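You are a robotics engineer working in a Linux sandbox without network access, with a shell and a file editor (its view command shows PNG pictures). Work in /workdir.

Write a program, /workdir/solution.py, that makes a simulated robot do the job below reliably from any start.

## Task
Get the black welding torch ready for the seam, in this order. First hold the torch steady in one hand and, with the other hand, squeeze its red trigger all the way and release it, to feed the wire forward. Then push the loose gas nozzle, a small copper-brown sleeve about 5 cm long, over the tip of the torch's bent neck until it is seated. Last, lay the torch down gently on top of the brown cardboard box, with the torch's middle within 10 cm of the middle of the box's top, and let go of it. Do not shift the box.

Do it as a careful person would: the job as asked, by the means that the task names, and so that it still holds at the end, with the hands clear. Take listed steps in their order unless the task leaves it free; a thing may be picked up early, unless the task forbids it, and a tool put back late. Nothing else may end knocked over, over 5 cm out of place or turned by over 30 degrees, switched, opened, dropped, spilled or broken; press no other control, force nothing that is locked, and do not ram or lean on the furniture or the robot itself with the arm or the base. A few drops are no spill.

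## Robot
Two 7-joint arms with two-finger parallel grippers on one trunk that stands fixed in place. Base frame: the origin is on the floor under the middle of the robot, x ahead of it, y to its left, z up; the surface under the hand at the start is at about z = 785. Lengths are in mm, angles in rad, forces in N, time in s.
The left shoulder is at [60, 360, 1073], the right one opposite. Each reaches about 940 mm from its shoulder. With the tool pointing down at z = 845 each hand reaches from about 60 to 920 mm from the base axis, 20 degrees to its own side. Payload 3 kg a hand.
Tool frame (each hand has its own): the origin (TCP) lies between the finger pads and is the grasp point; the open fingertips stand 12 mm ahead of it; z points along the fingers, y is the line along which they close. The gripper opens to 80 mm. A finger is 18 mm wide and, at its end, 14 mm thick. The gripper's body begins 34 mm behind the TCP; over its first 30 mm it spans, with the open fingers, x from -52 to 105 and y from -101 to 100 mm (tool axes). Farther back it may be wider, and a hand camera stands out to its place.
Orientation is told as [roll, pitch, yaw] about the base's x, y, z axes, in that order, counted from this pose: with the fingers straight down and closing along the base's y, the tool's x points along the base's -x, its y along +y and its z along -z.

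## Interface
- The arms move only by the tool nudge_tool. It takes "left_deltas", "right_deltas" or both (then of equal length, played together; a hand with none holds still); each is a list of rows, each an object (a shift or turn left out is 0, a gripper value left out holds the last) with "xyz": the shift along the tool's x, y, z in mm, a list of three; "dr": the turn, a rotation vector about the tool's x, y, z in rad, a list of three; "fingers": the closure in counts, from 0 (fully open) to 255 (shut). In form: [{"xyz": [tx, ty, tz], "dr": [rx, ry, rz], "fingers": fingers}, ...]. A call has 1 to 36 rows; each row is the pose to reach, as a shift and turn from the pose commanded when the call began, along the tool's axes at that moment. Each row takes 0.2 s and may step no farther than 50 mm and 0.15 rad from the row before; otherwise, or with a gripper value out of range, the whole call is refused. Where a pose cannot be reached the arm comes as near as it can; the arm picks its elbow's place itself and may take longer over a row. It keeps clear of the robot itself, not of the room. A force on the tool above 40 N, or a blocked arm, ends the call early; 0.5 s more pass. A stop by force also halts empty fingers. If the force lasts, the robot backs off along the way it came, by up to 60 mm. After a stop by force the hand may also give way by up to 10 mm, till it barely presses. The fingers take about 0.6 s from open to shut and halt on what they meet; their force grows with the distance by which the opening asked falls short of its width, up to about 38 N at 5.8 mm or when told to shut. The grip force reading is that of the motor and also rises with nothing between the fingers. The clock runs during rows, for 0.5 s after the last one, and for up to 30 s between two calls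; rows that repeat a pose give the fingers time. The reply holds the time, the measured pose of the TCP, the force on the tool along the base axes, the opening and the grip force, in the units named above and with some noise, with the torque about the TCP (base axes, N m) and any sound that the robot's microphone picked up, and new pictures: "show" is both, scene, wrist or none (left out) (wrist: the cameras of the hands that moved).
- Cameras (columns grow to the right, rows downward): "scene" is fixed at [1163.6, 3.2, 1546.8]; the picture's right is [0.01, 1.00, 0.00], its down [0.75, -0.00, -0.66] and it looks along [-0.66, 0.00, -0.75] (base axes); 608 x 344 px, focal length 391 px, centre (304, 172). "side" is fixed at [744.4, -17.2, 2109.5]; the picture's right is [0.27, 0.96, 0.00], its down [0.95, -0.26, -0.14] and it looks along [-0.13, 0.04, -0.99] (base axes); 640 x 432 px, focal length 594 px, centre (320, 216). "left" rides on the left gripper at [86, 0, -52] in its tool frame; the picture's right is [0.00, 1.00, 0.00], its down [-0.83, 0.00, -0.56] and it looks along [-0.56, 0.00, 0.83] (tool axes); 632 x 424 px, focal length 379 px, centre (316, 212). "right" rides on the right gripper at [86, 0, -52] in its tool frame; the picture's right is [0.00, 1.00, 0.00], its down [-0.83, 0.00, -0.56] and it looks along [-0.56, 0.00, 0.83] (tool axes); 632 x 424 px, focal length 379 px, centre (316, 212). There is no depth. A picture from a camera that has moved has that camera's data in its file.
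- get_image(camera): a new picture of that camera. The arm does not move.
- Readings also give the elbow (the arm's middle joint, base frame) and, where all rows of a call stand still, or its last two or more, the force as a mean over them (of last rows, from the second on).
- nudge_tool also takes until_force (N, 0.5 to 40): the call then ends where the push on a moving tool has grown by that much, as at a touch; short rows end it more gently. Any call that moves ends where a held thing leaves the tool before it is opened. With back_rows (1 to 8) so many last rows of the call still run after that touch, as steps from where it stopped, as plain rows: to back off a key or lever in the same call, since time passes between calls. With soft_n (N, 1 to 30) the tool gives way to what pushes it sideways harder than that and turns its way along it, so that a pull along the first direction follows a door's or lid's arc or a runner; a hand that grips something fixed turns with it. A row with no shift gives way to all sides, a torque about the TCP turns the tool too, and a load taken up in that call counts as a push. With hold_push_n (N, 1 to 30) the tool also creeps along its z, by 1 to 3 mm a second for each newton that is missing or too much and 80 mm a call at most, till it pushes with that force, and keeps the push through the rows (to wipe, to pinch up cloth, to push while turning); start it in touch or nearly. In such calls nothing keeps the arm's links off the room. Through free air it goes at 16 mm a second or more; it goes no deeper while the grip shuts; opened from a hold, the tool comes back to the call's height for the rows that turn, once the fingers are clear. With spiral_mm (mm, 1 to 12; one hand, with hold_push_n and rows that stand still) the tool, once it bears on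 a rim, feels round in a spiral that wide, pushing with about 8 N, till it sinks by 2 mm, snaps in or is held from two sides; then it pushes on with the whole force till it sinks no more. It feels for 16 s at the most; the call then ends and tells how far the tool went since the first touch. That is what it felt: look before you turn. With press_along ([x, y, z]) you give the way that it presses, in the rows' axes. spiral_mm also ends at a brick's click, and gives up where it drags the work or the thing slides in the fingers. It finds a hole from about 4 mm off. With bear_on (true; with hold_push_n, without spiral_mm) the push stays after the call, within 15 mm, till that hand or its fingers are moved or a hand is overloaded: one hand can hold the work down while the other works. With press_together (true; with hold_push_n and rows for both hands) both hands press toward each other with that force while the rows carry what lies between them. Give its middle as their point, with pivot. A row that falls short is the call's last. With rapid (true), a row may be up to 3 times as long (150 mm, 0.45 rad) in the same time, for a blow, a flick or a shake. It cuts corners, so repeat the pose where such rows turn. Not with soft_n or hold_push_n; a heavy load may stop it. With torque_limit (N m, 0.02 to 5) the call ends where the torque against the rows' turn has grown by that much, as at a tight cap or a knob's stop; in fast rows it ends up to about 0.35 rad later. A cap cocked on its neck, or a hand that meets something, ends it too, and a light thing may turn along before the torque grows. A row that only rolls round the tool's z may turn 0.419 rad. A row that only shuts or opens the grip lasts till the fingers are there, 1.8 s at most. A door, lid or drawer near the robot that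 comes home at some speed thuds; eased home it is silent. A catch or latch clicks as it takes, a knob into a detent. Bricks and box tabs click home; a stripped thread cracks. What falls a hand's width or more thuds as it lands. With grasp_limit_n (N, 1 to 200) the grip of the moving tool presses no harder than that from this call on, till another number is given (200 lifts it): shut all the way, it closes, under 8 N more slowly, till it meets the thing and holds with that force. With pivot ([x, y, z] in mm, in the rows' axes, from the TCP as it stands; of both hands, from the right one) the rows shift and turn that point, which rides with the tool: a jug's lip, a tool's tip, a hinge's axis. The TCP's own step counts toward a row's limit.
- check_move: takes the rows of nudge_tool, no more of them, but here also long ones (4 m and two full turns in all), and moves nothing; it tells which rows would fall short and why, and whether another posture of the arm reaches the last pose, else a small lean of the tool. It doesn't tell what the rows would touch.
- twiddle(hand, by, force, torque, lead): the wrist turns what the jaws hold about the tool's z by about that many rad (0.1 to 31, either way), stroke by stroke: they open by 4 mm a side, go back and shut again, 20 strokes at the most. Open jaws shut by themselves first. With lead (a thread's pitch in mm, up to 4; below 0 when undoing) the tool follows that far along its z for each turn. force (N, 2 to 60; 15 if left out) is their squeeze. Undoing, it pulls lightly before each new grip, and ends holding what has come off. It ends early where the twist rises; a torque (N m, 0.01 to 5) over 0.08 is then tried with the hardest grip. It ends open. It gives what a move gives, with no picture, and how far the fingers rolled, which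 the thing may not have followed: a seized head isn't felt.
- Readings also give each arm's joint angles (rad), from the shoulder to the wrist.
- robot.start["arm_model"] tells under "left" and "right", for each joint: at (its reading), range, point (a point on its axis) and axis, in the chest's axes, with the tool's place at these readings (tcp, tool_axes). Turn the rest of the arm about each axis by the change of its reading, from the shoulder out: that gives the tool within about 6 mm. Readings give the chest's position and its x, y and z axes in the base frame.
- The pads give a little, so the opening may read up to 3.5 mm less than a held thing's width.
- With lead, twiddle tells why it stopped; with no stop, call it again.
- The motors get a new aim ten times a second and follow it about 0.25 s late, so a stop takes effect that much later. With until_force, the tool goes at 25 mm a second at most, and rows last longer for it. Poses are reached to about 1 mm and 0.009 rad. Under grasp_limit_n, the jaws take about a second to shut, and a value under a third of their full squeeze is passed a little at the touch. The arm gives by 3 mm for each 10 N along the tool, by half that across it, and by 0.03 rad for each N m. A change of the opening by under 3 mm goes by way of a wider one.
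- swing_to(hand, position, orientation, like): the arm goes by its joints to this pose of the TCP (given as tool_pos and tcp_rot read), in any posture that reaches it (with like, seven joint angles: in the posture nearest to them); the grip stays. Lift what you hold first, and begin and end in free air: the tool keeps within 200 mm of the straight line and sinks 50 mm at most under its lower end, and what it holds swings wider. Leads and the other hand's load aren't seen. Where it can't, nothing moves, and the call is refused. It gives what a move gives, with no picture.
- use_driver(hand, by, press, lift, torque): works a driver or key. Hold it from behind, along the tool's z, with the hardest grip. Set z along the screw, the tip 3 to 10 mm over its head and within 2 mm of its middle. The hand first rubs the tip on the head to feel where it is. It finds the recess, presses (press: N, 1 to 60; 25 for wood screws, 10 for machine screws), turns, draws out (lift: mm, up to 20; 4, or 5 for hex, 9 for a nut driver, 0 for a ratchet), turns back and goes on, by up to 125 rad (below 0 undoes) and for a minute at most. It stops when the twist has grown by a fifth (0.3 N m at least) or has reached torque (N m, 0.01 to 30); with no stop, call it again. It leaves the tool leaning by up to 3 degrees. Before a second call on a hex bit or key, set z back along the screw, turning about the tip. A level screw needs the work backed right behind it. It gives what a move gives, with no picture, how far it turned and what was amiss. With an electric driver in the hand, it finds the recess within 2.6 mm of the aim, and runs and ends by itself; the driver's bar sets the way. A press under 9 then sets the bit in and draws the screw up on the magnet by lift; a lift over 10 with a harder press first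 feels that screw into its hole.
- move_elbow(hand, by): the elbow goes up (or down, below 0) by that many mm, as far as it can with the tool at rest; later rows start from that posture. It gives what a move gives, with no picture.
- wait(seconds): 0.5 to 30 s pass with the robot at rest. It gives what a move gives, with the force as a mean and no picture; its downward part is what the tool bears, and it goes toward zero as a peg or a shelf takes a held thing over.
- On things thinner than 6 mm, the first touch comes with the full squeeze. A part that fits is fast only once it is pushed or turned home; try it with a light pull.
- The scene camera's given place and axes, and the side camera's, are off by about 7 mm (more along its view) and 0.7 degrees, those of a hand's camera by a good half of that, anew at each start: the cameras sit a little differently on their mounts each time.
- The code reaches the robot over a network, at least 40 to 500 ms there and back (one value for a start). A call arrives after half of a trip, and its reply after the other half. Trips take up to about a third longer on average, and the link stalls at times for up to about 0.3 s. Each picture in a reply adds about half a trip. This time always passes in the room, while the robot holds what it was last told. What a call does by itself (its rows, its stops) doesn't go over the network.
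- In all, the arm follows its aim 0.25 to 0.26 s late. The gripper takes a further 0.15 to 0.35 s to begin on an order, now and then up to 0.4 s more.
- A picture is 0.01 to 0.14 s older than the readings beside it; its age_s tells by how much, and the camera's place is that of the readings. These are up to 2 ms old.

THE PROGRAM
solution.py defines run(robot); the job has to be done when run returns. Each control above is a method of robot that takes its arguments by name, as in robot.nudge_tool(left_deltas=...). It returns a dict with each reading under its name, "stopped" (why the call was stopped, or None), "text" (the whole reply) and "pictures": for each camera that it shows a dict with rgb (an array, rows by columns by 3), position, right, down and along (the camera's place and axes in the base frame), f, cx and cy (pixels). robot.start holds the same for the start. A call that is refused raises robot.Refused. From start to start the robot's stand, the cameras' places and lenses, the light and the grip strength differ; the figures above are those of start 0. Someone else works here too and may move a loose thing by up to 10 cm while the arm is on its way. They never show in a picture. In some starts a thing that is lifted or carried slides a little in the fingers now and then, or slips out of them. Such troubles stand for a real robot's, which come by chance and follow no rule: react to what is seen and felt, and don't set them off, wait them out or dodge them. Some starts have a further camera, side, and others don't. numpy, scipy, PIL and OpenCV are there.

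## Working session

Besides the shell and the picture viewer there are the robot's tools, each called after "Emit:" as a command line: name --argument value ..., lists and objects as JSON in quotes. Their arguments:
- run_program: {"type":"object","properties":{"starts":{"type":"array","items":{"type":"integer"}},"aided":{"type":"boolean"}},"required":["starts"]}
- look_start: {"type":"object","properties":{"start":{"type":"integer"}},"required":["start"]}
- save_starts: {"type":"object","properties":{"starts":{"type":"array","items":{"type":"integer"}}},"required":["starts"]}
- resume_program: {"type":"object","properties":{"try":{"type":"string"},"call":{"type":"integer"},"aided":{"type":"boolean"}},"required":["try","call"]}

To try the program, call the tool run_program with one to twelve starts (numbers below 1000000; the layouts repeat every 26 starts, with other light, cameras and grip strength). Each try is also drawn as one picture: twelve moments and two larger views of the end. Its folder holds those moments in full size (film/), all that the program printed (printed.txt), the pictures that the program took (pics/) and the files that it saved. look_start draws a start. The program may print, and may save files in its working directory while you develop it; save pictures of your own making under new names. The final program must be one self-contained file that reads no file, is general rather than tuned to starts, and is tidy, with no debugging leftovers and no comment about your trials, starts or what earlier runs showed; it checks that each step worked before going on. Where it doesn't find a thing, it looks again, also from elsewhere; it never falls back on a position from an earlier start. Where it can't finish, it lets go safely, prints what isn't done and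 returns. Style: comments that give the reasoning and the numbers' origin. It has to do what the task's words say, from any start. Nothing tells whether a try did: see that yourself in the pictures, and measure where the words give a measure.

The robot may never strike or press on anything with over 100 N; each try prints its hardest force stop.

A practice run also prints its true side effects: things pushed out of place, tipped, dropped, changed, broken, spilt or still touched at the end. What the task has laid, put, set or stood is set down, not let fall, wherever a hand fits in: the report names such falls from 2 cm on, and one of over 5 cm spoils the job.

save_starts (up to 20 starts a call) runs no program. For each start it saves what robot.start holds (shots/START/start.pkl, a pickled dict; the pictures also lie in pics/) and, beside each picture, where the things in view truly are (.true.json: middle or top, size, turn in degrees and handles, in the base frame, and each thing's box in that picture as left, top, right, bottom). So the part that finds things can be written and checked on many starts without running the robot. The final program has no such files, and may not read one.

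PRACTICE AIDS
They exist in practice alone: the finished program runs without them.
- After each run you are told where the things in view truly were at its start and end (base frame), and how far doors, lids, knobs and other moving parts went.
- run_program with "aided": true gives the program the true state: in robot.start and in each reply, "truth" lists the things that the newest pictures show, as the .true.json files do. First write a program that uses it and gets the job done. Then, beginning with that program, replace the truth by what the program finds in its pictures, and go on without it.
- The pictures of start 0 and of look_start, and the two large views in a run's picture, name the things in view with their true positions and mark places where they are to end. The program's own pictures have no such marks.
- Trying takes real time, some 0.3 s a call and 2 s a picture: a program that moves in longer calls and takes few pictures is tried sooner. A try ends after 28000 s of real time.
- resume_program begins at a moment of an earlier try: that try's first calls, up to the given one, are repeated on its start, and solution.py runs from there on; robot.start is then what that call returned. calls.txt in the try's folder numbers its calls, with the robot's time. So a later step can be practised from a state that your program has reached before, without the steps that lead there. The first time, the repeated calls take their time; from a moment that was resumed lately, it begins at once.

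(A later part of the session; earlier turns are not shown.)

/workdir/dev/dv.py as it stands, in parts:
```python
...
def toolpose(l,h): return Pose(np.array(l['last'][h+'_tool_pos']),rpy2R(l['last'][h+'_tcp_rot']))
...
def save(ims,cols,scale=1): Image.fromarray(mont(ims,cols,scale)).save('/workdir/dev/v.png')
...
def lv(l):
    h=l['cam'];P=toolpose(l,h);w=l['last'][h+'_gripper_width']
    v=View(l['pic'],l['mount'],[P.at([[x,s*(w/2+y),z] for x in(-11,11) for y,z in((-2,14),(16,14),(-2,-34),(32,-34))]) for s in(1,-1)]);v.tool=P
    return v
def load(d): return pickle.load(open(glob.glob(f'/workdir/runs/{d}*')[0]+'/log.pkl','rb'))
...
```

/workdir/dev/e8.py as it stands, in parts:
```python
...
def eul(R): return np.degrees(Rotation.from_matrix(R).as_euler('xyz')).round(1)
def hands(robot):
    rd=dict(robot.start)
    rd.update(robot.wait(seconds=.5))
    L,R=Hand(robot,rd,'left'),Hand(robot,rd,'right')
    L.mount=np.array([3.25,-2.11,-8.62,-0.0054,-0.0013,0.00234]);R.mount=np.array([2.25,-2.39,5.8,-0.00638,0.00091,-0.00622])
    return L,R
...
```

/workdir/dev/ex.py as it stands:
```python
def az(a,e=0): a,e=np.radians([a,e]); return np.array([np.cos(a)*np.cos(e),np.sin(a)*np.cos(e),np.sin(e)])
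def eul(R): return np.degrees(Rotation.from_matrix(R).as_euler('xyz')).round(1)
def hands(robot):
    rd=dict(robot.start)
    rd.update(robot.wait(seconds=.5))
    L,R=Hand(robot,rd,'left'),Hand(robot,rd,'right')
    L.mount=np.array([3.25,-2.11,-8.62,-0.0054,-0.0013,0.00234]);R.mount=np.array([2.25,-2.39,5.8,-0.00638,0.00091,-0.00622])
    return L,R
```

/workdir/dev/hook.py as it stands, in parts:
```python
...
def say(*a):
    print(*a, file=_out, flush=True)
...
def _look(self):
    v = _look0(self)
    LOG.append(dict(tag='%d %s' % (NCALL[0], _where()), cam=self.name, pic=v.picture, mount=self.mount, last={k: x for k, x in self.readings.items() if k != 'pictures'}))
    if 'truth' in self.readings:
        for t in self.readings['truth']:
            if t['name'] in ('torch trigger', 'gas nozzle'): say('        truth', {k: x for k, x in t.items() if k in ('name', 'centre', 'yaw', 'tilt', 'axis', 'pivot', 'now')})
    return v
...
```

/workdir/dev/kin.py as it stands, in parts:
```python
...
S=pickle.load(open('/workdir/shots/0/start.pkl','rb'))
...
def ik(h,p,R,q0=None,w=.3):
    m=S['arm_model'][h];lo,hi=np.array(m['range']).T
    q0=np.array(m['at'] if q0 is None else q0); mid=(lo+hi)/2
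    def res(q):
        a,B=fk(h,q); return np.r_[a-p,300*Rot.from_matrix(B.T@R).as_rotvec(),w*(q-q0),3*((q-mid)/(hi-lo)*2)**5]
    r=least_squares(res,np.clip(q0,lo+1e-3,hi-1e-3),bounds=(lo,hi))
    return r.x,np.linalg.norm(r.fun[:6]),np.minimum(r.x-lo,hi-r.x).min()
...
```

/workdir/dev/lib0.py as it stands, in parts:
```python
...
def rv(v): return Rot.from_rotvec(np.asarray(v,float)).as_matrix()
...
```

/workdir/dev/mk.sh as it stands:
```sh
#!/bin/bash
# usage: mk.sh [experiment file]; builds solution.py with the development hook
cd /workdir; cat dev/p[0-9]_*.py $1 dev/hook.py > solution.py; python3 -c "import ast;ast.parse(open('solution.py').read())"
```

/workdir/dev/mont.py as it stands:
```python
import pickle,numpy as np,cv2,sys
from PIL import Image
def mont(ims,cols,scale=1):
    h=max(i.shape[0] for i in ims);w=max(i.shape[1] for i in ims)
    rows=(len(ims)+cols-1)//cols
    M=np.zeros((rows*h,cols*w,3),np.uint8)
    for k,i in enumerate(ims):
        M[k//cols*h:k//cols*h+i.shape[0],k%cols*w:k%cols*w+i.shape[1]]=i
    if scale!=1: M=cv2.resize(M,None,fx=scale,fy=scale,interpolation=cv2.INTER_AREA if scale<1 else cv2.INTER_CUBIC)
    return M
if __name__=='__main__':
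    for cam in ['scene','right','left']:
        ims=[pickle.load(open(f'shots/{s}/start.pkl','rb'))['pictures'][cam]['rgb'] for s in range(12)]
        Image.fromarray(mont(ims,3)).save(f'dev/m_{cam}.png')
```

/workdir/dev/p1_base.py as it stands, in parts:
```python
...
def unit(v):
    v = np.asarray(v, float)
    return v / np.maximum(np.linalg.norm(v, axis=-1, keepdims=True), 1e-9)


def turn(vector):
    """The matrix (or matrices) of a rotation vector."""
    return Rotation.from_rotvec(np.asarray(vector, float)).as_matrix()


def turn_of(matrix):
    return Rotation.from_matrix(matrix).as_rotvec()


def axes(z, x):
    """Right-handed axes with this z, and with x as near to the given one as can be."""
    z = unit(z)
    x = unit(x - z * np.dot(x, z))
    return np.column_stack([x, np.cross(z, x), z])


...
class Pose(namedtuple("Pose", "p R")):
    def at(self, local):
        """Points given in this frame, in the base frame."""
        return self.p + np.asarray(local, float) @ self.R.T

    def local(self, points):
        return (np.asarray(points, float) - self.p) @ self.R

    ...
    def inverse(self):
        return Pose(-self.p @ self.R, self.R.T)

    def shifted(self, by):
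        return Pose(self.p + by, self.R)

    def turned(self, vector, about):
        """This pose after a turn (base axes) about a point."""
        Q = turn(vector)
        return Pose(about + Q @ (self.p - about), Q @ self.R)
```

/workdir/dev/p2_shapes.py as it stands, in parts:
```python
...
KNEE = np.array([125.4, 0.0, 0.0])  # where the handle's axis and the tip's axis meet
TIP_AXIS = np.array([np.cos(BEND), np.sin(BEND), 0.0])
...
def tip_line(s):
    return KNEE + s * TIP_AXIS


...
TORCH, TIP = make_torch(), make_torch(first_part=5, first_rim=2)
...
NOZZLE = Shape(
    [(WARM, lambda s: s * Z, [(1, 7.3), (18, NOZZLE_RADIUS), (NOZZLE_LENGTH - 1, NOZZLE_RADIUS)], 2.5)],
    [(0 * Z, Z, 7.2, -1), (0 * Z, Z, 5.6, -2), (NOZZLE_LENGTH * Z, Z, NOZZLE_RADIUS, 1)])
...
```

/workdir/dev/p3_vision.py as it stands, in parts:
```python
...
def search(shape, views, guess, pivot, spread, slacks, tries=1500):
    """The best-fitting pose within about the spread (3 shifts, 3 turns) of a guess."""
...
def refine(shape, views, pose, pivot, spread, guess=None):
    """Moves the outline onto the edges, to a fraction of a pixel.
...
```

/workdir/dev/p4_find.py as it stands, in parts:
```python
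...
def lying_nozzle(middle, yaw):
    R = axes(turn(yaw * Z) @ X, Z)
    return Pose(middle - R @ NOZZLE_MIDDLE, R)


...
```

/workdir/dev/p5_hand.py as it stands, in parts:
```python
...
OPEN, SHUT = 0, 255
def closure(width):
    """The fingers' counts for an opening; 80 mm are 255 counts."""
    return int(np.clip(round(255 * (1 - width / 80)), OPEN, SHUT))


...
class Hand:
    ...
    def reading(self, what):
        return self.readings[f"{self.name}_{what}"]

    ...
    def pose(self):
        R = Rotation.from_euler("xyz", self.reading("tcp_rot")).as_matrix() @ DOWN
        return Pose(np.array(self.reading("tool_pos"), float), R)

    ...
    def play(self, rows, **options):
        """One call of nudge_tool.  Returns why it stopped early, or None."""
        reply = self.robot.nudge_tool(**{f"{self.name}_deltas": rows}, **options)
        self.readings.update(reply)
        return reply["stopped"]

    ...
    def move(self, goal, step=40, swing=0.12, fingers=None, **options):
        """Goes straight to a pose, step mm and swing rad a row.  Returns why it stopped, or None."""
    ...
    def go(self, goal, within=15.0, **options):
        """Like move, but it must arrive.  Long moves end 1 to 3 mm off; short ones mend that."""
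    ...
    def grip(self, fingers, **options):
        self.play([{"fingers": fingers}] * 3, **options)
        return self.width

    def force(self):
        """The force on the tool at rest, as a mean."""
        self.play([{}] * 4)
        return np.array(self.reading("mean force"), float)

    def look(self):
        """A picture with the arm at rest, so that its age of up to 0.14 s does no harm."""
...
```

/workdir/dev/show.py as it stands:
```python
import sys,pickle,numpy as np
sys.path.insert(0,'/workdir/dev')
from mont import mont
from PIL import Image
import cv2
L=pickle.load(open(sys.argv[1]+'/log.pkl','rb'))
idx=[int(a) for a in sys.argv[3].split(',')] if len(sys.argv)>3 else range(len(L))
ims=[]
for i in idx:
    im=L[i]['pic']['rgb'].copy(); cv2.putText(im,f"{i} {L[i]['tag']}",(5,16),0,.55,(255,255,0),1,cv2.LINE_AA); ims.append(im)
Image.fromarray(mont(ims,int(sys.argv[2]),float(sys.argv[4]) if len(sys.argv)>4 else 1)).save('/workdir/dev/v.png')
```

View /workdir/dev/v.png

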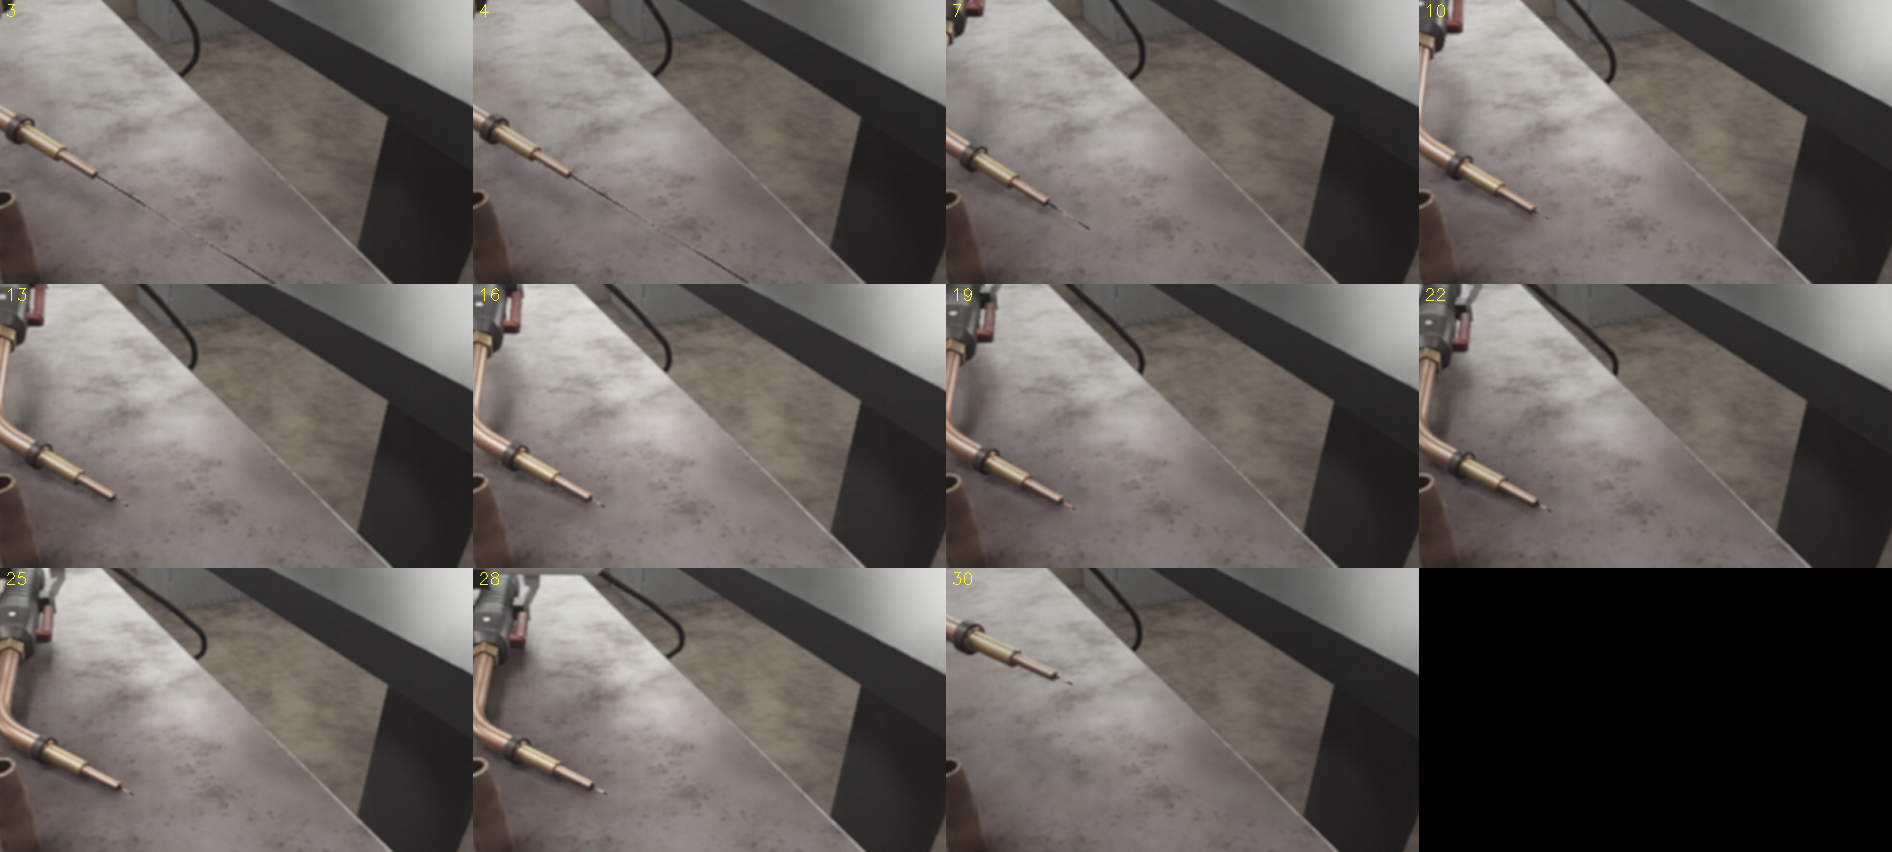

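```bash
cd /workdir; cat dev/ex.py - > dev/e8.py <<'E'
def run(robot):
    L,R=hands(robot)
    T=Pose(np.array([558.88,-3.37,803.33]),np.array([[0.21507,-0.97014,-0.11213],[0.97619,0.21021,0.05359],[-0.02842,-0.12099,0.99225]]))
    N=lying_nozzle(np.array([488.7,349,794]),np.radians(-52))
    m=N.R[:,2];t=np.radians(33)
    G=Pose(N.at(22*Z)*[1,1,0]+801.5*Z,axes(-Z*np.cos(t)+m*np.sin(t),m))
    L.go(G.shifted(70*Z-60*m),fingers=closure(45),within=1);v=L.look()
    u=T.R[:,0];g=Pose(T.at(70*X),axes(-T.R[:,2],-u))
    R.go(g.shifted(100*Z),fingers=closure(30),within=1)
    R.move(g,step=8,until_force=5)
    R.grip(SHUT)
    inr=R.pose.inverse()*T
    h=unit(u*[1,1,0]);side=unit(np.cross(h,Z));rear=T.at(-125*X)
    T2=Pose(rear+125*h,np.column_stack([h,-side,Z])).turned(np.radians(5)*side,rear)
    R.go(T2*inr.inverse(),step=6,swing=.04);R.force()
    T2=R.pose*inr;tip=T2.at(tip_line(80));d=T2.R@TIP_AXIS;say('tip',tip,d)
    L.go(G.shifted(20*Z),step=15,within=1);L.look()
    L.move(G,step=5,until_force=5)
    L.grip(SHUT);v=L.look();Ni=L.pose.inverse()*N
    L.go(G.shifted(30*Z),step=6);V=[]
    for roll in (-.6,.6,0):
        Rr=turn(roll*d)@axes(-d*np.sin(t)-Z*np.cos(t),-d)
        L.go(Pose(tip+d*65+(25 if roll else 8)*Z,Rr),step=12,swing=.08);V.append(L.look())
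    pv=tip_line(70)
    T3=search(TIP,V,T2,pv,[4,4,4,.03,.03,.03],(4,2));T3,q=refine(TIP,V,T3,pv,[5,5,5,.05,.05,.05]);say('tip',T3.at(tip_line(80)),T3.R@TIP_AXIS,q)
    N2,q=refine(NOZZLE,V[-1:],L.pose*Ni,25*Z,[1,1,3,.1,.02,.001]);Ni2=L.pose.inverse()*N2;say('noz',Ni.at(53*Z),Ni2.at(53*Z),Ni.R[:,2],Ni2.R[:,2],q)
    d=T3.R@TIP_AXIS
    def tool(s): return Pose(T3.at(tip_line(s)),axes(-d,-Z*np.sign(-Ni2.R[:,0]@L.pose.R[2])))*Pose(-53*Z,np.eye(3))*Ni2.inverse()
    say(tool(105).p,L.pose.p,eul(L.pose.R.T@tool(105).R))
    L.go(tool(105),step=5,within=.8)
    for s in (90,76,72,68,62,56,52,49,47,45.5,44,42.5,41,39.5,38):
        st=L.move(tool(s),step=2,until_force=20);F=L.force()
        say('   s',s,'at',(T3.local((L.pose*Ni2).at(53*Z))-KNEE)@TIP_AXIS,'push',F@d,'side',F-d*(F@d),'R',R.reading('mean force'),R.reading('ft_torque'))
        if s in (76,56,47,44,41,38) or st: L.look()
        if st: break
E
dev/mk.sh dev/e8.py
```

```text
(no output)
```

Emit:
resume_program --try "011_start0" --call 98 --aided true

```text
start 0: the program ran to its end; ended at 320 s after 66 calls; force stops 0; side effects: torch/cap tipped; torch/cap is still touched; torch is still touched; picture: runs/015_start0/film.png
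truly, at the start (base frame, mm): welding torch middle [532.0, -74.0, 804.0], turned -90.0 degrees; torch trigger middle [552.0, -84.0, 803.0], turned to -0.0 degrees (shut 0.0, open 8.0); wire carton middle [790.0, -10.0, 820.0], turned -90.0 degrees; gas nozzle middle [600.0, 220.0, 811.0], turned -90.0 degrees; butt joint plate middle [764.0, 240.0, 787.0], turned -90.0 degrees; butt joint plate middle [816.0, 240.0, 787.0], turned -90.0 degrees; angle bracket middle [787.0, -200.0, 804.0], turned -90.0 degrees; fillet base plate middle [770.0, -200.0, 787.0], turned -90.0 degrees; box section offcut middle [830.0, 442.0, 812.0], turned 0.0 degrees
truly, at the end (base frame, mm): welding torch middle [530.0, 3.0, 818.0], turned -143.0 degrees; torch trigger middle [535.0, -18.0, 817.0], turned to -0.0 degrees (shut 0.0, open 8.0); wire carton middle [790.0, -10.0, 820.0], turned -90.0 degrees; gas nozzle middle [546.0, 172.0, 828.0], turned -143.0 degrees; butt joint plate middle [764.0, 240.0, 787.0], turned -90.0 degrees; butt joint plate middle [816.0, 240.0, 787.0], turned -90.0 degrees; fillet base plate middle [770.0, -200.0, 787.0], turned -90.0 degrees; angle bracket middle [787.0, -200.0, 804.0], turned -90.0 degrees; box section offcut middle [830.0, 442.0, 812.0], turned 0.0 degrees; near frame rail middle [945.0, -158.0, 869.0], turned -90.0 degrees
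truly, parts that move: torch trigger turns from 0 (shut) to 8 (open) degrees: -0 at the start, -0 to -0 on the way, -0 at the end
```

```bash
cd /workdir; grep -v "trigger\| force  " runs/015_start0/trace.txt | tail -n +22 | grep -v " n2 " | cut -c1-250 | sed "s/'name': //;s/'centre'/c/;s/   */ /g" ; python3 dev/show.py runs/015_start0 4 "$(python3 -c "
import pickle;print(','.join(map(str,range(3,len(pickle.load(open('runs/015_start0/log.pkl','rb')))))))")" .75
```

```text
 19 235.0 l n8 [485.1 352.4 831.3] [0. 0.58 2.24] F [0.2, 0.4, -0.3] T [0.0, 0.02, -0.01] w 16.9 
 20 240.9 l n14 [498.3 234.3 860.4] [-0.68 0.45 1.87] F [-0.7, 0.2, -0.5] T [0.0, 0.01, -0.03] w 16.9 
 truth {'gas nozzle', c: [505.0, 234.0, 853.0], 'yaw': -143.0, 'tilt': 89}
 22 246.6 l n18 [495.8 232.6 861.9] [0.67 0.45 2.59] F [0.0, 0.7, -1.3] T [0.03, -0.01, -0.01] w 16.9 
 truth {'gas nozzle', c: [495.0, 226.0, 854.0], 'yaw': 38.0, 'tilt': 90}
 24 250.9 l n11 [497.4 234.3 844. ] [0.01 0.56 2.24] F [1.1, 0.8, -0.4] T [0.03, -0.04, 0.01] w 16.9 
 truth {'gas nozzle', c: [500.0, 231.0, 835.0], 'yaw': -141.0, 'tilt': 90}
tip [537. 183.72 827.99] [-0.61 0.79 -0. ] 0.8201438848920863
noz [21.37 -0.45 24.14] [21.53 0.4 24.36] [0.84 0. 0.54] [0.84 0.02 0.54] 0.7142857142857143
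[502.39 228.2 836.49] [497.5 234.3 844. ] [ 0.8 1.1 -0.6]
 26 255.1 l n6 [502.8 227.3 835.8] [-0. 0.58 2.24] F [-1.0, 0.4, -1.0] T [0.03, -0.01, -0.05] w 16.9 
 30 261.6 l n11 [511.2 216. 835.9] [0. 0.58 2.25] F [-1.1, -0.1, -0.1] T [0.0, -0.01, 0.02] w 16.9 {'until_force': 20} 
 s 90 at 89.99417668018963 push 0.10505157597913177 side [-0.02 -0.01 -0.25] R [-0.11, 0.27, -3.45] [-0.01, -0.14, 0.22]
 32 266.2 l n11 [520.3 204.9 836.8] [0.01 0.58 2.26] F [-0.2, -0.2, 0.2] T [-0.03, 0.01, -0.01] w 16.9 {'until_force': 20} 
 s 76 at 75.70547195698131 push -0.045417265110526385 side [-0.11 -0.08 -0.3 ] R [0.16, -0.14, -3.45] [-0.05, -0.11, 0.2]
 truth {'gas nozzle', c: [523.0, 202.0, 828.0], 'yaw': -144.0, 'tilt': 91}
 35 270.9 l n5 [522.4 202.8 836.5] [-0.01 0.58 2.25] F [-0.6, -0.7, -0.7] T [-0.01, 0.0, 0.01] w 16.9 {'until_force': 20} 
 s 72 at 72.62355102244202 push 0.15256178009740104 side [-0.04 -0.03 -0.62] R [-0.02, -0.1, -3.7] [0.0, -0.09, 0.2]
 37 274.6 l n6 [524.8 199.4 835.8] [0. 0.58 2.25] F [-1.8, 1.1, -0.2] T [0.04, 0.05, 0.0] w 16.9 {'until_force': 20} 
 s 68 at 68.4232067772675 push 2.5649729512569324 side [-0.07 -0.05 -0.55] R [1.6, -1.83, -3.61] [0.05, -0.13, 0.14]
 39 278.3 l n7 [527.8 196.5 836.9] [0.01 0.57 2.26] F [-3.7, 6.6, -1.8] T [0.05, 0.03, 0.05] w 16.9 {'until_force': 20} 
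 s 62 at 64.37190428110551 push 7.050355212548192 side [ 0.44 0.33 -1.37] R [3.9, -6.03, -2.54] [0.13, -0.08, 0.01]
 41 282.3 l n8 [532.2 190.5 837.1] [0. 0.58 2.25] F [-4.5, 8.9, -2.0] T [0.11, 0.1, 0.02] w 16.9 {'until_force': 20} 
 s 56 at 56.95870702525141 push 9.912904962132904 side [ 1.83 1.4 -1.78] R [4.07, -8.9, -1.9] [0.14, -0.08, 0.06]
 truth {'gas nozzle', c: [535.0, 187.0, 828.0], 'yaw': -144.0, 'tilt': 91}
 44 287.3 l n6 [533.9 188.1 836.6] [0. 0.58 2.26] F [-5.0, 14.3, -1.5] T [0.17, 0.1, 0.05] w 16.9 {'until_force': 20} 
 s 52 at 54.0407994264838 push 14.103894332578678 side [ 3.25 2.49 -1.77] R [5.53, -13.53, -2.15] [0.12, -0.09, -0.01]
 46 290.9 l n6 [536.6 185.5 836.2] [0. 0.58 2.26] F [-6.6, 18.5, -2.1] T [0.17, 0.12, 0.1] w 16.9 {'until_force': 20} 
 s 49 at 50.292679664475145 push 18.26189082113077 side [ 4.07 3.12 -1.79] R [7.01, -17.48, -2.0] [0.1, -0.07, -0.04]
 48 294.3 l n5 [537.6 184.4 836.6] [-0. 0.57 2.25] F [-7.7, 21.3, -3.4] T [0.22, 0.08, 0.13] w 16.9 {'until_force': 20} 
 s 47 at 48.88685111314382 push 20.643073503049187 side [ 5.7 4.37 -2.27] R [7.4, -20.31, -1.78] [0.15, -0.06, -0.02]
 truth {'gas nozzle', c: [540.0, 181.0, 828.0], 'yaw': -142.0, 'tilt': 90}
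 51 299.0 l n5 [538.2 182.9 837.2] [0. 0.58 2.25] F [-8.3, 24.4, -2.8] T [0.24, 0.14, 0.16] w 16.9 {'until_force': 20} 
 s 45.5 at 47.249484789159716 push 23.616580497924755 side [ 6.56 5.04 -2.35] R [7.44, -23.28, -1.29] [0.19, -0.01, 0.03]
 53 302.4 l n5 [541.2 177.2 837.5] [0. 0.58 2.25] F [-3.9, 19.8, -3.1] T [0.23, 0.09, 0.09] w 16.9 {'until_force': 20} 
 s 44 at 40.86561478449027 push 18.096094591692413 side [ 6.77 5.19 -2.67] R [3.36, -19.92, -1.05] [0.15, -0.02, 0.12]
 truth {'gas nozzle', c: [544.0, 174.0, 829.0], 'yaw': -145.0, 'tilt': 91}
 s 42.5 at 42.00401874783548 push 15.955022391195115 side [ 6.42 4.93 -2.02] R [2.45, -18.26, -1.83] [0.15, -0.09, 0.14]
 s 41 at 41.50746551584889 push 16.44369717809835 side [ 6.29 4.83 -0.98] R [2.99, -18.1, -2.62] [0.04, -0.09, 0.13]
 truth {'gas nozzle', c: [543.0, 174.0, 828.0], 'yaw': -144.0, 'tilt': 91}
 61 314.0 l n5 [542.3 176.6 836.2] [0. 0.58 2.25] F [-5.2, 18.0, -0.5] T [0.2, 0.11, 0.08] w 16.9 {'until_force': 20} 
 s 39.5 at 39.758772339550944 push 17.968866057281584 side [ 5.81 4.46 -0.92] R [4.33, -18.84, -2.52] [0.0, -0.1, 0.07]
 s 38 at 37.977424698910625 push 18.148997149484064 side [ 5.26 4.04 -0.87] R [4.67, -19.18, -2.94] [0.03, -0.03, 0.02]
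 truth {'gas nozzle', c: [546.0, 172.0, 828.0], 'yaw': -143.0, 'tilt': 91}
```

View /workdir/dev/v.png

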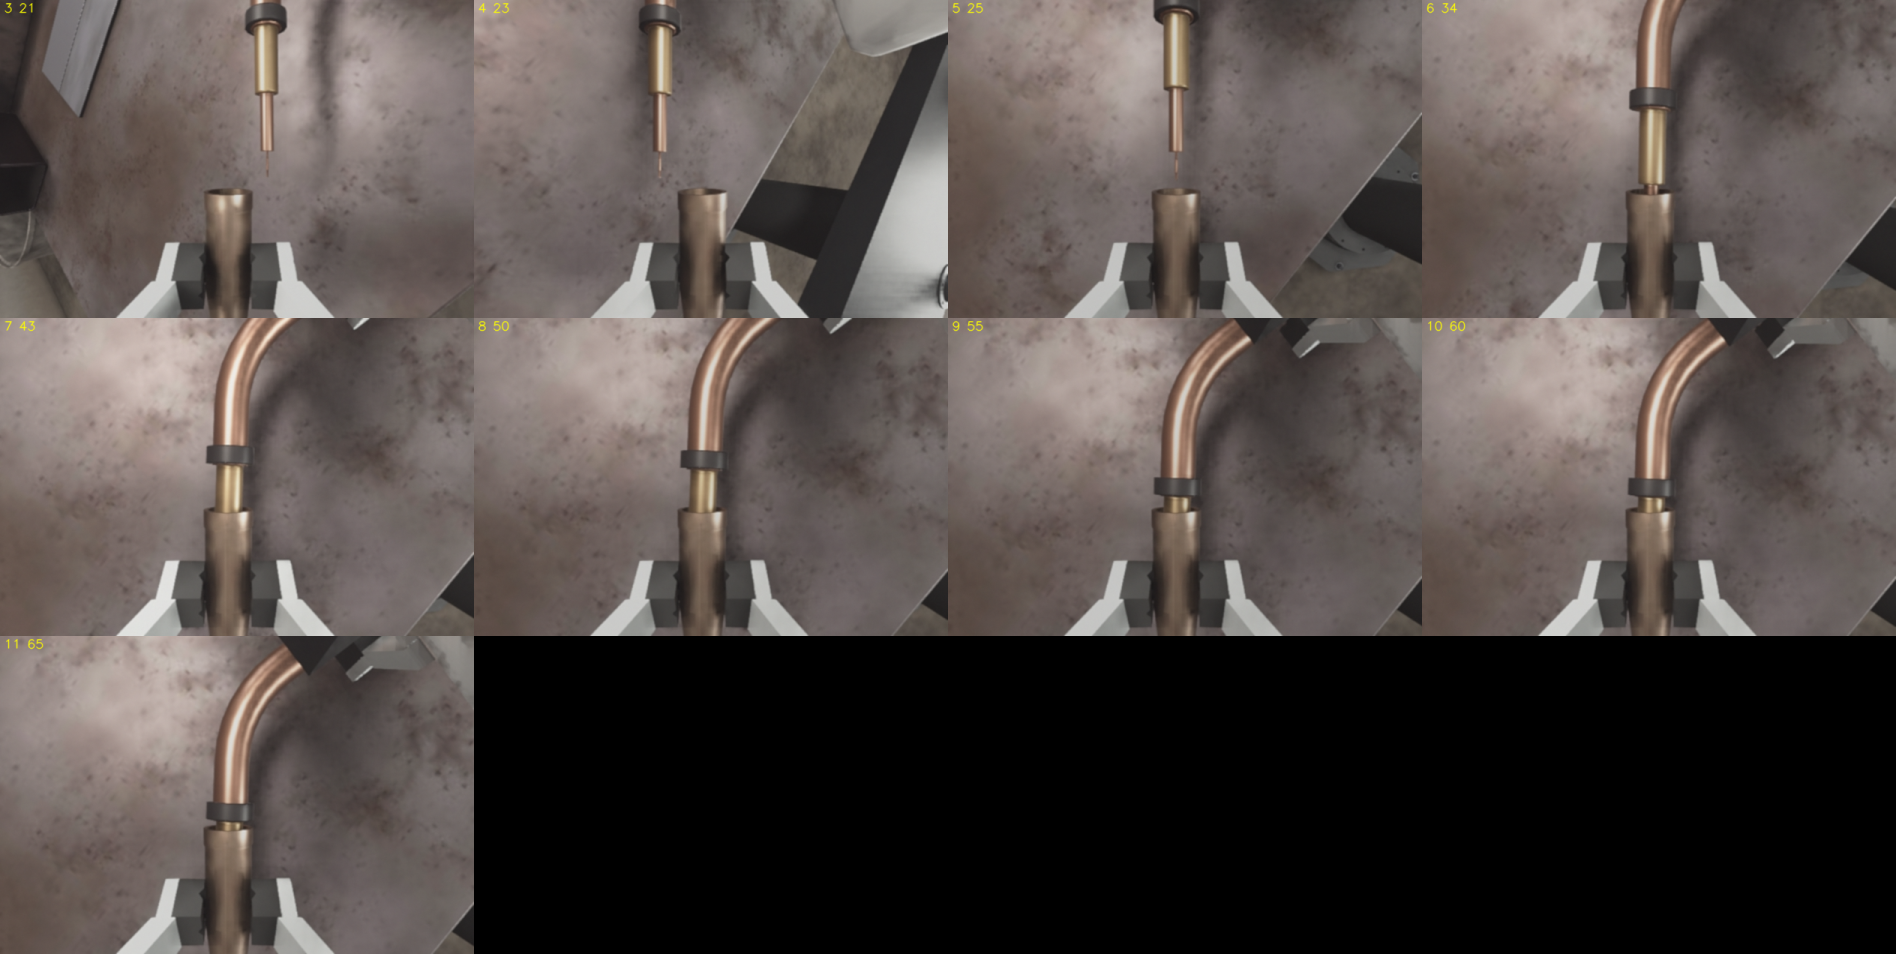

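```bash
cd /workdir; cat > dev/t.py <<'E'
exec(open('/workdir/dev/dv.py').read())
L=load('015')
T0=Pose(np.array([559.28,-2.56,817.9]),np.array([[0.2143,-0.97668,-0.01348],[0.97298,0.21465,-0.08505],[0.08596,0.0051,0.99629]]))
V=[lv(l) for l in L]
T,q=refine(TIP,V[3:6],search(TIP,V[3:6],T0,tip_line(70),[4,4,4,.03,.03,.03],(4,2)),tip_line(70),[5,5,5,.05,.05,.05])
R0=toolpose(L[5],'right');inr=R0.inverse()*T
for l,v in list(zip(L,V))[5:]:
    R=toolpose(l,'right');tr={t['name']:t for t in l['last']['truth']}
    P=R*inr
    print(l['tag'],R.p-R0.p,np.degrees(turn_of(R.R@R0.R.T)).round(2),'pivot pred',P.at([5.2,19.5,0]).round(1),tr['torch trigger']['pivot'],'w',l['last']['right_gripper_width'],[x for x in l['last']['text'].split('\n') if not x.startswith(('left','right','chest','time'))])
E
python3 dev/t.py; tail -1 runs/015_start0/calls.txt
cat dev/ex.py - > dev/e10.py <<'E'
def run(robot):
    L,R=hands(robot)
    d=np.array([-.61,.79,0]);p0=L.pose
    for k in range(9):
        st=L.play([{'xyz':(-L.pose.R.T@d*x).tolist()} for x in (1,2,2)]);say(L.readings['text'].split('\n')[-2:]);F=L.force()
        say('   at',(L.pose.p-p0.p)@-d,'push',F@d,'side',F-d*(F@d),'R',R.pose.p,R.reading('mean force'),R.reading('ft_torque'));L.look()
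        if F@d>31: break
E
dev/mk.sh dev/e10.py
```

```text
25  [0. 0. 0.] [0. 0. 0.] pivot pred [540.9   7.2 822.3] [541.0, 8.0, 819.0] w 13.1 []
34  [ 0.1  0.  -0.1] [0.12 0.03 0.01] pivot pred [541.    7.2 822.1] [541.0, 8.0, 819.0] w 13.1 []
43  [ 2.6 -3.3  0.8] [ 0.22 -0.05 -0.57] pivot pred [542.9   4.3 822.8] [543.0, 5.0, 820.0] w 13.1 []
50  [ 5.9 -8.2  0.4] [-0.01 -0.06 -0.98] pivot pred [545.8  -0.4 822.7] [545.0, 0.0, 819.0] w 13.1 []
55  [ 4.  -7.3  0.3] [ 0.    0.   -0.63] pivot pred [544.3   0.3 822.6] [544.0, 1.0, 819.0] w 13.1 []
60  [ 3.5 -7.  -0.3] [-0.27  0.12 -0.57] pivot pred [543.8   0.5 822.3] [543.0, 1.0, 818.0] w 13.1 []
65  [ 4.4 -7.4 -0.3] [-0.29  0.01 -0.81] pivot pred [544.5   0.3 822.3] [544.0, 1.0, 818.0] w 13.1 []
164 319.6 s nudge_tool
```

Emit:
resume_program --try "015_start0" --call 164 --aided true

```text
start 0: the program ran to its end; ended at 359 s after 28 calls; force stops 0; side effects: torch/cap tipped; torch is still touched; picture: runs/016_start0/film.png
truly, at the start (base frame, mm): welding torch middle [532.0, -74.0, 804.0], turned -90.0 degrees; torch trigger middle [552.0, -84.0, 803.0], turned to -0.0 degrees (shut 0.0, open 8.0); wire carton middle [790.0, -10.0, 820.0], turned -90.0 degrees; gas nozzle middle [600.0, 220.0, 811.0], turned -90.0 degrees; butt joint plate middle [764.0, 240.0, 787.0], turned -90.0 degrees; butt joint plate middle [816.0, 240.0, 787.0], turned -90.0 degrees; angle bracket middle [787.0, -200.0, 804.0], turned -90.0 degrees; fillet base plate middle [770.0, -200.0, 787.0], turned -90.0 degrees; box section offcut middle [830.0, 442.0, 812.0], turned 0.0 degrees
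truly, at the end (base frame, mm): welding torch middle [527.0, 10.0, 818.0], turned -143.0 degrees; torch trigger middle [531.0, -11.0, 818.0], turned to -0.0 degrees (shut 0.0, open 8.0); wire carton middle [790.0, -10.0, 820.0], turned -90.0 degrees; gas nozzle middle [490.0, 344.0, 794.0], turned -145.0 degrees; butt joint plate middle [764.0, 240.0, 787.0], turned -90.0 degrees; butt joint plate middle [816.0, 240.0, 787.0], turned -90.0 degrees; fillet base plate middle [770.0, -200.0, 787.0], turned -90.0 degrees; angle bracket middle [787.0, -200.0, 804.0], turned -90.0 degrees; box section offcut middle [830.0, 442.0, 812.0], turned 0.0 degrees; near frame rail middle [945.0, -158.0, 869.0], turned -90.0 degrees
truly, parts that move: torch trigger turns from 0 (shut) to 8 (open) degrees: -0 at the start, -0 to -0 on the way, -0 at the end
```

```bash
cd /workdir; grep -v " force  \| n2 " runs/016_start0/trace.txt | cut -c1-200 | sed "s/'name': //;s/'centre'/c/;s/   */ /g" ; cat > dev/t.py <<'E'
exec(open('/workdir/dev/dv.py').read())
L=load('016');ims=[]
for l in L:
    im=cv2.resize(l['pic']['rgb'][170:424,230:390],None,fx=2,fy=2,interpolation=cv2.INTER_CUBIC);cv2.putText(im,l['tag'],(5,16),0,.55,(255,255,0),1);ims.append(im)
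save(ims,5)
E
python3 dev/t.py
```

```text
 1 321.1 l n3 [534.6 229.7 824. ] [0.43 0.56 2.49] F [0.0, 0.2, 0.0] T [-0.01, 0.02, -0.01] w 0.2 
['chest position: [0.0, 0.1, 1072.9]', 'chest axes: [[1.0, 0.0, -0.0001], [0.0, 1.0, 0.0], [0.0001, 0.0, 1.0]]']
 at 2.0389999999999864 push 0.011900000000000015 side [0.12 0.09 0.09] R [573.3 65.3 824.7] [-0.36, -0.27, -3.67] [0.03, -0.12, 0.11]
 truth {'torch trigger', c: [531.0, -11.0, 818.0], 'axis': [-0.06, -0.04, 1.0], 'pivot': [540.0, 8.0, 819.0], 'now': -0.0}
 truth {'gas nozzle', c: [490.0, 344.0, 794.0], 'yaw': -145.0, 'tilt': 91}
 4 325.4 l n3 [535.8 228.5 823.8] [0.43 0.56 2.49] F [0.1, -0.5, 1.0] T [-0.01, 0.04, 0.0] w 0.2 
['chest position: [0.0, 0.1, 1072.9]', 'chest axes: [[1.0, 0.0, -0.0001], [0.0, 1.0, 0.0], [0.0001, 0.0, 1.0]]']
 at 3.7189999999999355 push 0.23020000000000002 side [0.19 0.15 0.25] R [573.3 65.3 824.7] [-0.4, -0.15, -3.76] [0.01, -0.13, 0.14]
 truth {'torch trigger', c: [531.0, -11.0, 818.0], 'axis': [-0.06, -0.03, 1.0], 'pivot': [540.0, 8.0, 819.0], 'now': -0.0}
 truth {'gas nozzle', c: [490.0, 344.0, 794.0], 'yaw': -145.0, 'tilt': 91}
 7 329.7 l n3 [536.3 226.8 823.1] [0.43 0.56 2.49] F [-0.1, -1.2, 0.8] T [0.01, -0.02, 0.01] w 0.2 
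['chest position: [0.0, 0.1, 1072.9]', 'chest axes: [[1.0, 0.0, -0.0001], [0.0, 1.0, 0.0], [0.0001, 0.0, 1.0]]']
 at 5.445999999999945 push 0.0664 side [-0.03 -0.02 0.04] R [573.3 65.3 824.7] [-0.58, -0.09, -3.59] [0.04, -0.12, 0.14]
 truth {'torch trigger', c: [531.0, -11.0, 818.0], 'axis': [-0.06, -0.03, 1.0], 'pivot': [540.0, 8.0, 819.0], 'now': -0.0}
 truth {'gas nozzle', c: [490.0, 344.0, 794.0], 'yaw': -145.0, 'tilt': 91}
 10 334.0 l n3 [538. 225.1 822.9] [0.43 0.56 2.49] F [0.3, 0.1, 0.3] T [0.02, -0.03, -0.02] w 0.2 
['chest position: [0.0, 0.1, 1072.9]', 'chest axes: [[1.0, 0.0, -0.0001], [0.0, 1.0, 0.0], [0.0001, 0.0, 1.0]]']
 at 7.825999999999963 push 0.03530000000000001 side [0.26 0.2 0.1 ] R [573.3 65.3 824.7] [-0.23, -0.25, -3.41] [0.04, -0.08, 0.14]
 truth {'torch trigger', c: [531.0, -11.0, 818.0], 'axis': [-0.07, -0.03, 1.0], 'pivot': [540.0, 8.0, 819.0], 'now': -0.0}
 truth {'gas nozzle', c: [490.0, 344.0, 794.0], 'yaw': -145.0, 'tilt': 91}
 13 338.2 l n3 [539. 224.1 824.1] [0.43 0.56 2.49] F [-0.1, -1.3, 0.6] T [0.0, 0.0, -0.03] w 0.2 
['chest position: [0.0, 0.1, 1072.9]', 'chest axes: [[1.0, 0.0, -0.0001], [0.0, 1.0, 0.0], [0.0001, 0.0, 1.0]]']
 at 9.146999999999968 push -0.2112 side [-0.25 -0.19 -0.07] R [573.3 65.3 824.7] [-0.47, -0.48, -3.84] [-0.01, -0.15, 0.13]
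 truth {'torch trigger', c: [531.0, -11.0, 818.0], 'axis': [-0.07, -0.03, 1.0], 'pivot': [540.0, 8.0, 819.0], 'now': -0.0}
 truth {'gas nozzle', c: [490.0, 344.0, 794.0], 'yaw': -145.0, 'tilt': 91}
 16 342.5 l n3 [540.8 223. 823.5] [0.43 0.56 2.49] F [-0.2, -0.6, -0.2] T [0.0, 0.01, 0.02] w 0.2 
['chest position: [0.0, 0.1, 1072.9]', 'chest axes: [[1.0, 0.0, -0.0001], [0.0, 1.0, 0.0], [0.0001, 0.0, 1.0]]']
 at 11.052999999999992 push 0.16840000000000002 side [0.07 0.06 0.16] R [573.3 65.3 824.7] [-0.19, -0.26, -3.73] [-0.01, -0.12, 0.17]
 truth {'torch trigger', c: [531.0, -11.0, 818.0], 'axis': [-0.07, -0.03, 1.0], 'pivot': [540.0, 8.0, 819.0], 'now': -0.0}
 truth {'gas nozzle', c: [490.0, 344.0, 794.0], 'yaw': -145.0, 'tilt': 91}
 19 346.9 l n3 [542. 221.6 823.1] [0.43 0.56 2.49] F [0.7, -0.3, 0.5] T [0.03, -0.03, 0.03] w 0.2 
['chest position: [0.0, 0.1, 1072.9]', 'chest axes: [[1.0, 0.0, -0.0001], [0.0, 1.0, 0.0], [0.0001, 0.0, 1.0]]']
 at 12.951999999999968 push -0.1476 side [-0.12 -0.09 0.02] R [573.3 65.3 824.7] [-0.54, -0.51, -3.66] [0.01, -0.12, 0.11]
 truth {'torch trigger', c: [531.0, -11.0, 818.0], 'axis': [-0.07, -0.03, 1.0], 'pivot': [540.0, 8.0, 819.0], 'now': -0.0}
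 truth {'gas nozzle', c: [490.0, 344.0, 794.0], 'yaw': -145.0, 'tilt': 91}
 22 351.3 l n3 [543.8 219.9 823.4] [0.43 0.56 2.49] F [0.1, 0.1, 0.7] T [0.01, 0.0, 0.0] w 0.2 
['chest position: [0.0, 0.1, 1072.9]', 'chest axes: [[1.0, 0.0, -0.0001], [0.0, 1.0, 0.0], [0.0001, 0.0, 1.0]]']
 at 15.331999999999987 push 0.019100000000000016 side [0.16 0.12 0.01] R [573.3 65.3 824.7] [-0.06, -0.46, -3.96] [0.08, -0.13, 0.14]
 truth {'torch trigger', c: [531.0, -11.0, 818.0], 'axis': [-0.07, -0.03, 1.0], 'pivot': [540.0, 8.0, 819.0], 'now': -0.0}
 truth {'gas nozzle', c: [490.0, 344.0, 794.0], 'yaw': -145.0, 'tilt': 91}
 25 355.6 l n3 [544.9 217.4 823.3] [0.43 0.56 2.49] F [0.0, 0.4, 0.5] T [-0.03, 0.02, -0.01] w 0.2 
['chest position: [0.0, 0.1, 1072.9]', 'chest axes: [[1.0, 0.0, -0.0001], [0.0, 1.0, 0.0], [0.0001, 0.0, 1.0]]']
 at 17.959999999999948 push 0.2365 side [-0.17 -0.13 0.04] R [573.3 65.3 824.7] [-0.47, -0.18, -3.6] [0.03, -0.11, 0.15]
 truth {'torch trigger', c: [531.0, -11.0, 818.0], 'axis': [-0.07, -0.03, 1.0], 'pivot': [540.0, 8.0, 819.0], 'now': -0.0}
 truth {'gas nozzle', c: [490.0, 344.0, 794.0], 'yaw': -145.0, 'tilt': 91}
```

View /workdir/dev/v.png

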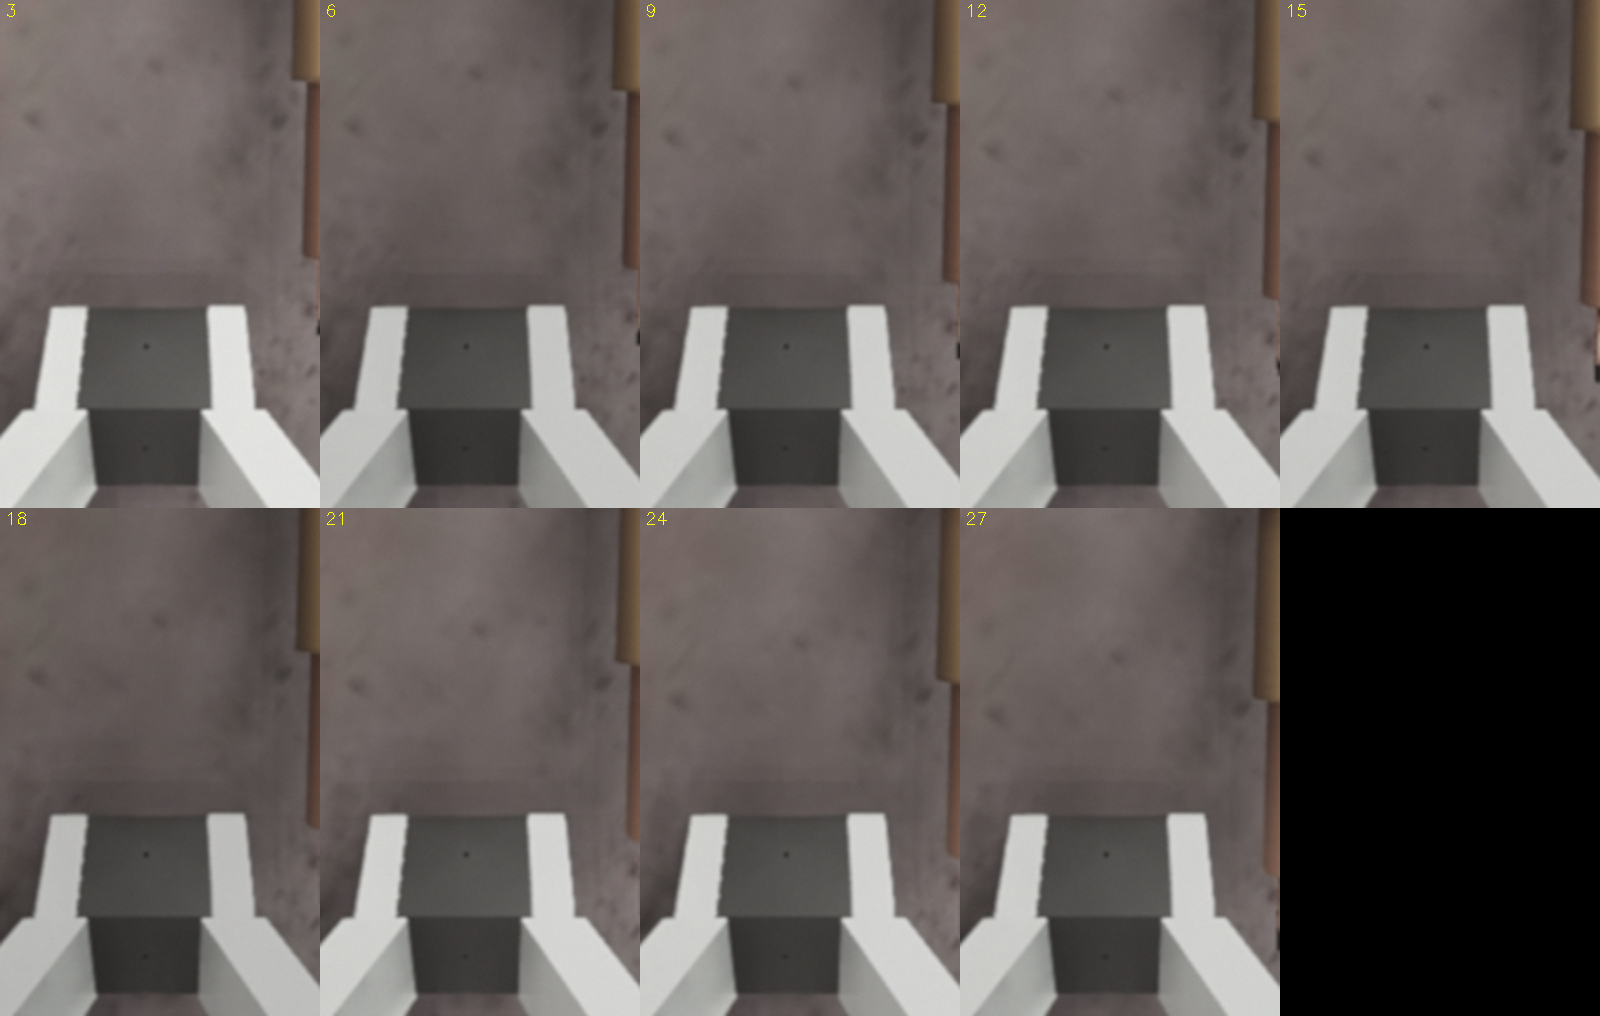

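```bash
cd /workdir; cat > dev/t.py <<'E'
exec(open('/workdir/dev/kin.py').read())
np.set_printoptions(precision=2,suppress=True,linewidth=170)
Z=np.array([0,0,1.])
for h,p in(('left',[600,220,830]),('left',[520,100,830]),('right',[560,-60,830]),('right',[760,-60,880])):
  for sg in(1,-1):
    q=np.array(S['arm_model'][h]['at']);o=[]
    for yaw in range(0,300,15):
        q,e,m=ik(h,np.array(p,float),rv([0,0,np.radians(yaw*sg)])@R0,q,3)
        if yaw%45==0:o.append((yaw*sg,round(q[6],2),round(q[0],1),round(q[4],1)))
        if e>2: o.append(('fail',yaw*sg));break
    print(h,p,[tuple(float(x) if not isinstance(x,str) else x for x in t) for t in o])
import pickle
for l in pickle.load(open('runs/013_start0/log.pkl','rb'))[3:]:
    print(l['last']['left_tcp_rot'],l['last']['left_joint angles'],l['last'].get("left joints allow a turn about the tool's z of"))
E
python3 dev/t.py
```

```text
left [600, 220, 830] [(0.0, 0.28, 0.2, -0.0), (45.0, 0.98, 0.4, 0.1), (90.0, 1.62, 0.6, 0.3), (135.0, 2.01, 1.2, 0.9), ('fail', 165.0)]
left [600, 220, 830] [(0.0, 0.28, 0.2, -0.0), (-45.0, -0.42, 0.0, -0.2), (-90.0, -1.12, -0.1, -0.3), (-135.0, -1.82, -0.3, -0.4), (-180.0, -2.51, -0.4, -0.6), (-225.0, -3.16, -0.6, -0.8), (-270.0, -3.65, -1.0, -1.5), ('fail', -270.0)]
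left [520, 100, 830] [(0.0, 0.57, 0.4, -0.1), (45.0, 1.27, 0.6, 0.0), (90.0, 1.82, 1.0, 0.4), (135.0, 2.08, 1.8, 1.3), ('fail', 150.0)]
left [520, 100, 830] [(0.0, 0.57, 0.4, -0.1), (-45.0, -0.14, 0.3, -0.2), (-90.0, -0.84, 0.1, -0.3), (-135.0, -1.54, -0.1, -0.4), (-180.0, -2.24, -0.2, -0.6), (-225.0, -2.91, -0.4, -0.7), (-270.0, -3.49, -0.6, -1.1)]
right [560, -60, 830] [(0.0, 0.59, 0.5, -0.1), (45.0, -0.11, 0.3, -0.2), (90.0, -0.81, 0.2, -0.3), (135.0, -1.51, 0.0, -0.5), (180.0, -2.21, -0.1, -0.6), (225.0, -2.9, -0.3, -0.8), (270.0, -3.51, -0.5, -1.1), ('fail', 285.0)]
right [560, -60, 830] [(0.0, 0.59, 0.5, -0.1), (-45.0, 1.27, 0.6, 0.1), (-90.0, 1.82, 1.0, 0.4), (-135.0, 2.08, 1.7, 1.6), ('fail', -135.0)]
right [760, -60, 880] [(0.0, 0.42, 0.4, -0.0), (45.0, -0.31, 0.3, -0.2), (90.0, -1.04, 0.2, -0.3), (135.0, -1.78, 0.1, -0.4), (180.0, -2.52, 0.1, -0.5), (225.0, -3.24, -0.0, -0.7), (270.0, -3.65, -0.4, -1.6), ('fail', 270.0)]
right [760, -60, 880] [(0.0, 0.42, 0.4, -0.0), (-45.0, 1.15, 0.5, 0.1), (-90.0, 1.81, 0.7, 0.4), (-135.0, 2.08, 1.2, 1.6), ('fail', -135.0)]
[-0.002, 0.572, 2.091] [-0.211, 0.003, -0.038, 2.695, 1.159, 0.606, 0.81] [4.363, -1.222]
[0.0, 0.572, -0.958] [0.058, 0.398, 0.094, 2.304, -0.552, 0.942, -0.363] [3.491, -3.491]
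[-0.002, 0.572, -0.958] [0.052, 0.319, 0.106, 2.321, -0.522, 0.997, -0.401] [3.316, -2.618]
[-0.672, 0.444, 1.86] [-0.588, 0.185, 0.808, 2.557, -2.848, 0.347, -1.286] [2.269, -4.887]
[0.677, 0.443, 2.602] [-1.504, 1.391, 1.281, 2.492, -0.979, 0.705, -3.285] [0.349, -6.283]
[-0.007, 0.56, 2.222] [-1.381, 1.065, 1.197, 2.555, -1.798, 0.408, -2.798] [2.269, -5.061]
```

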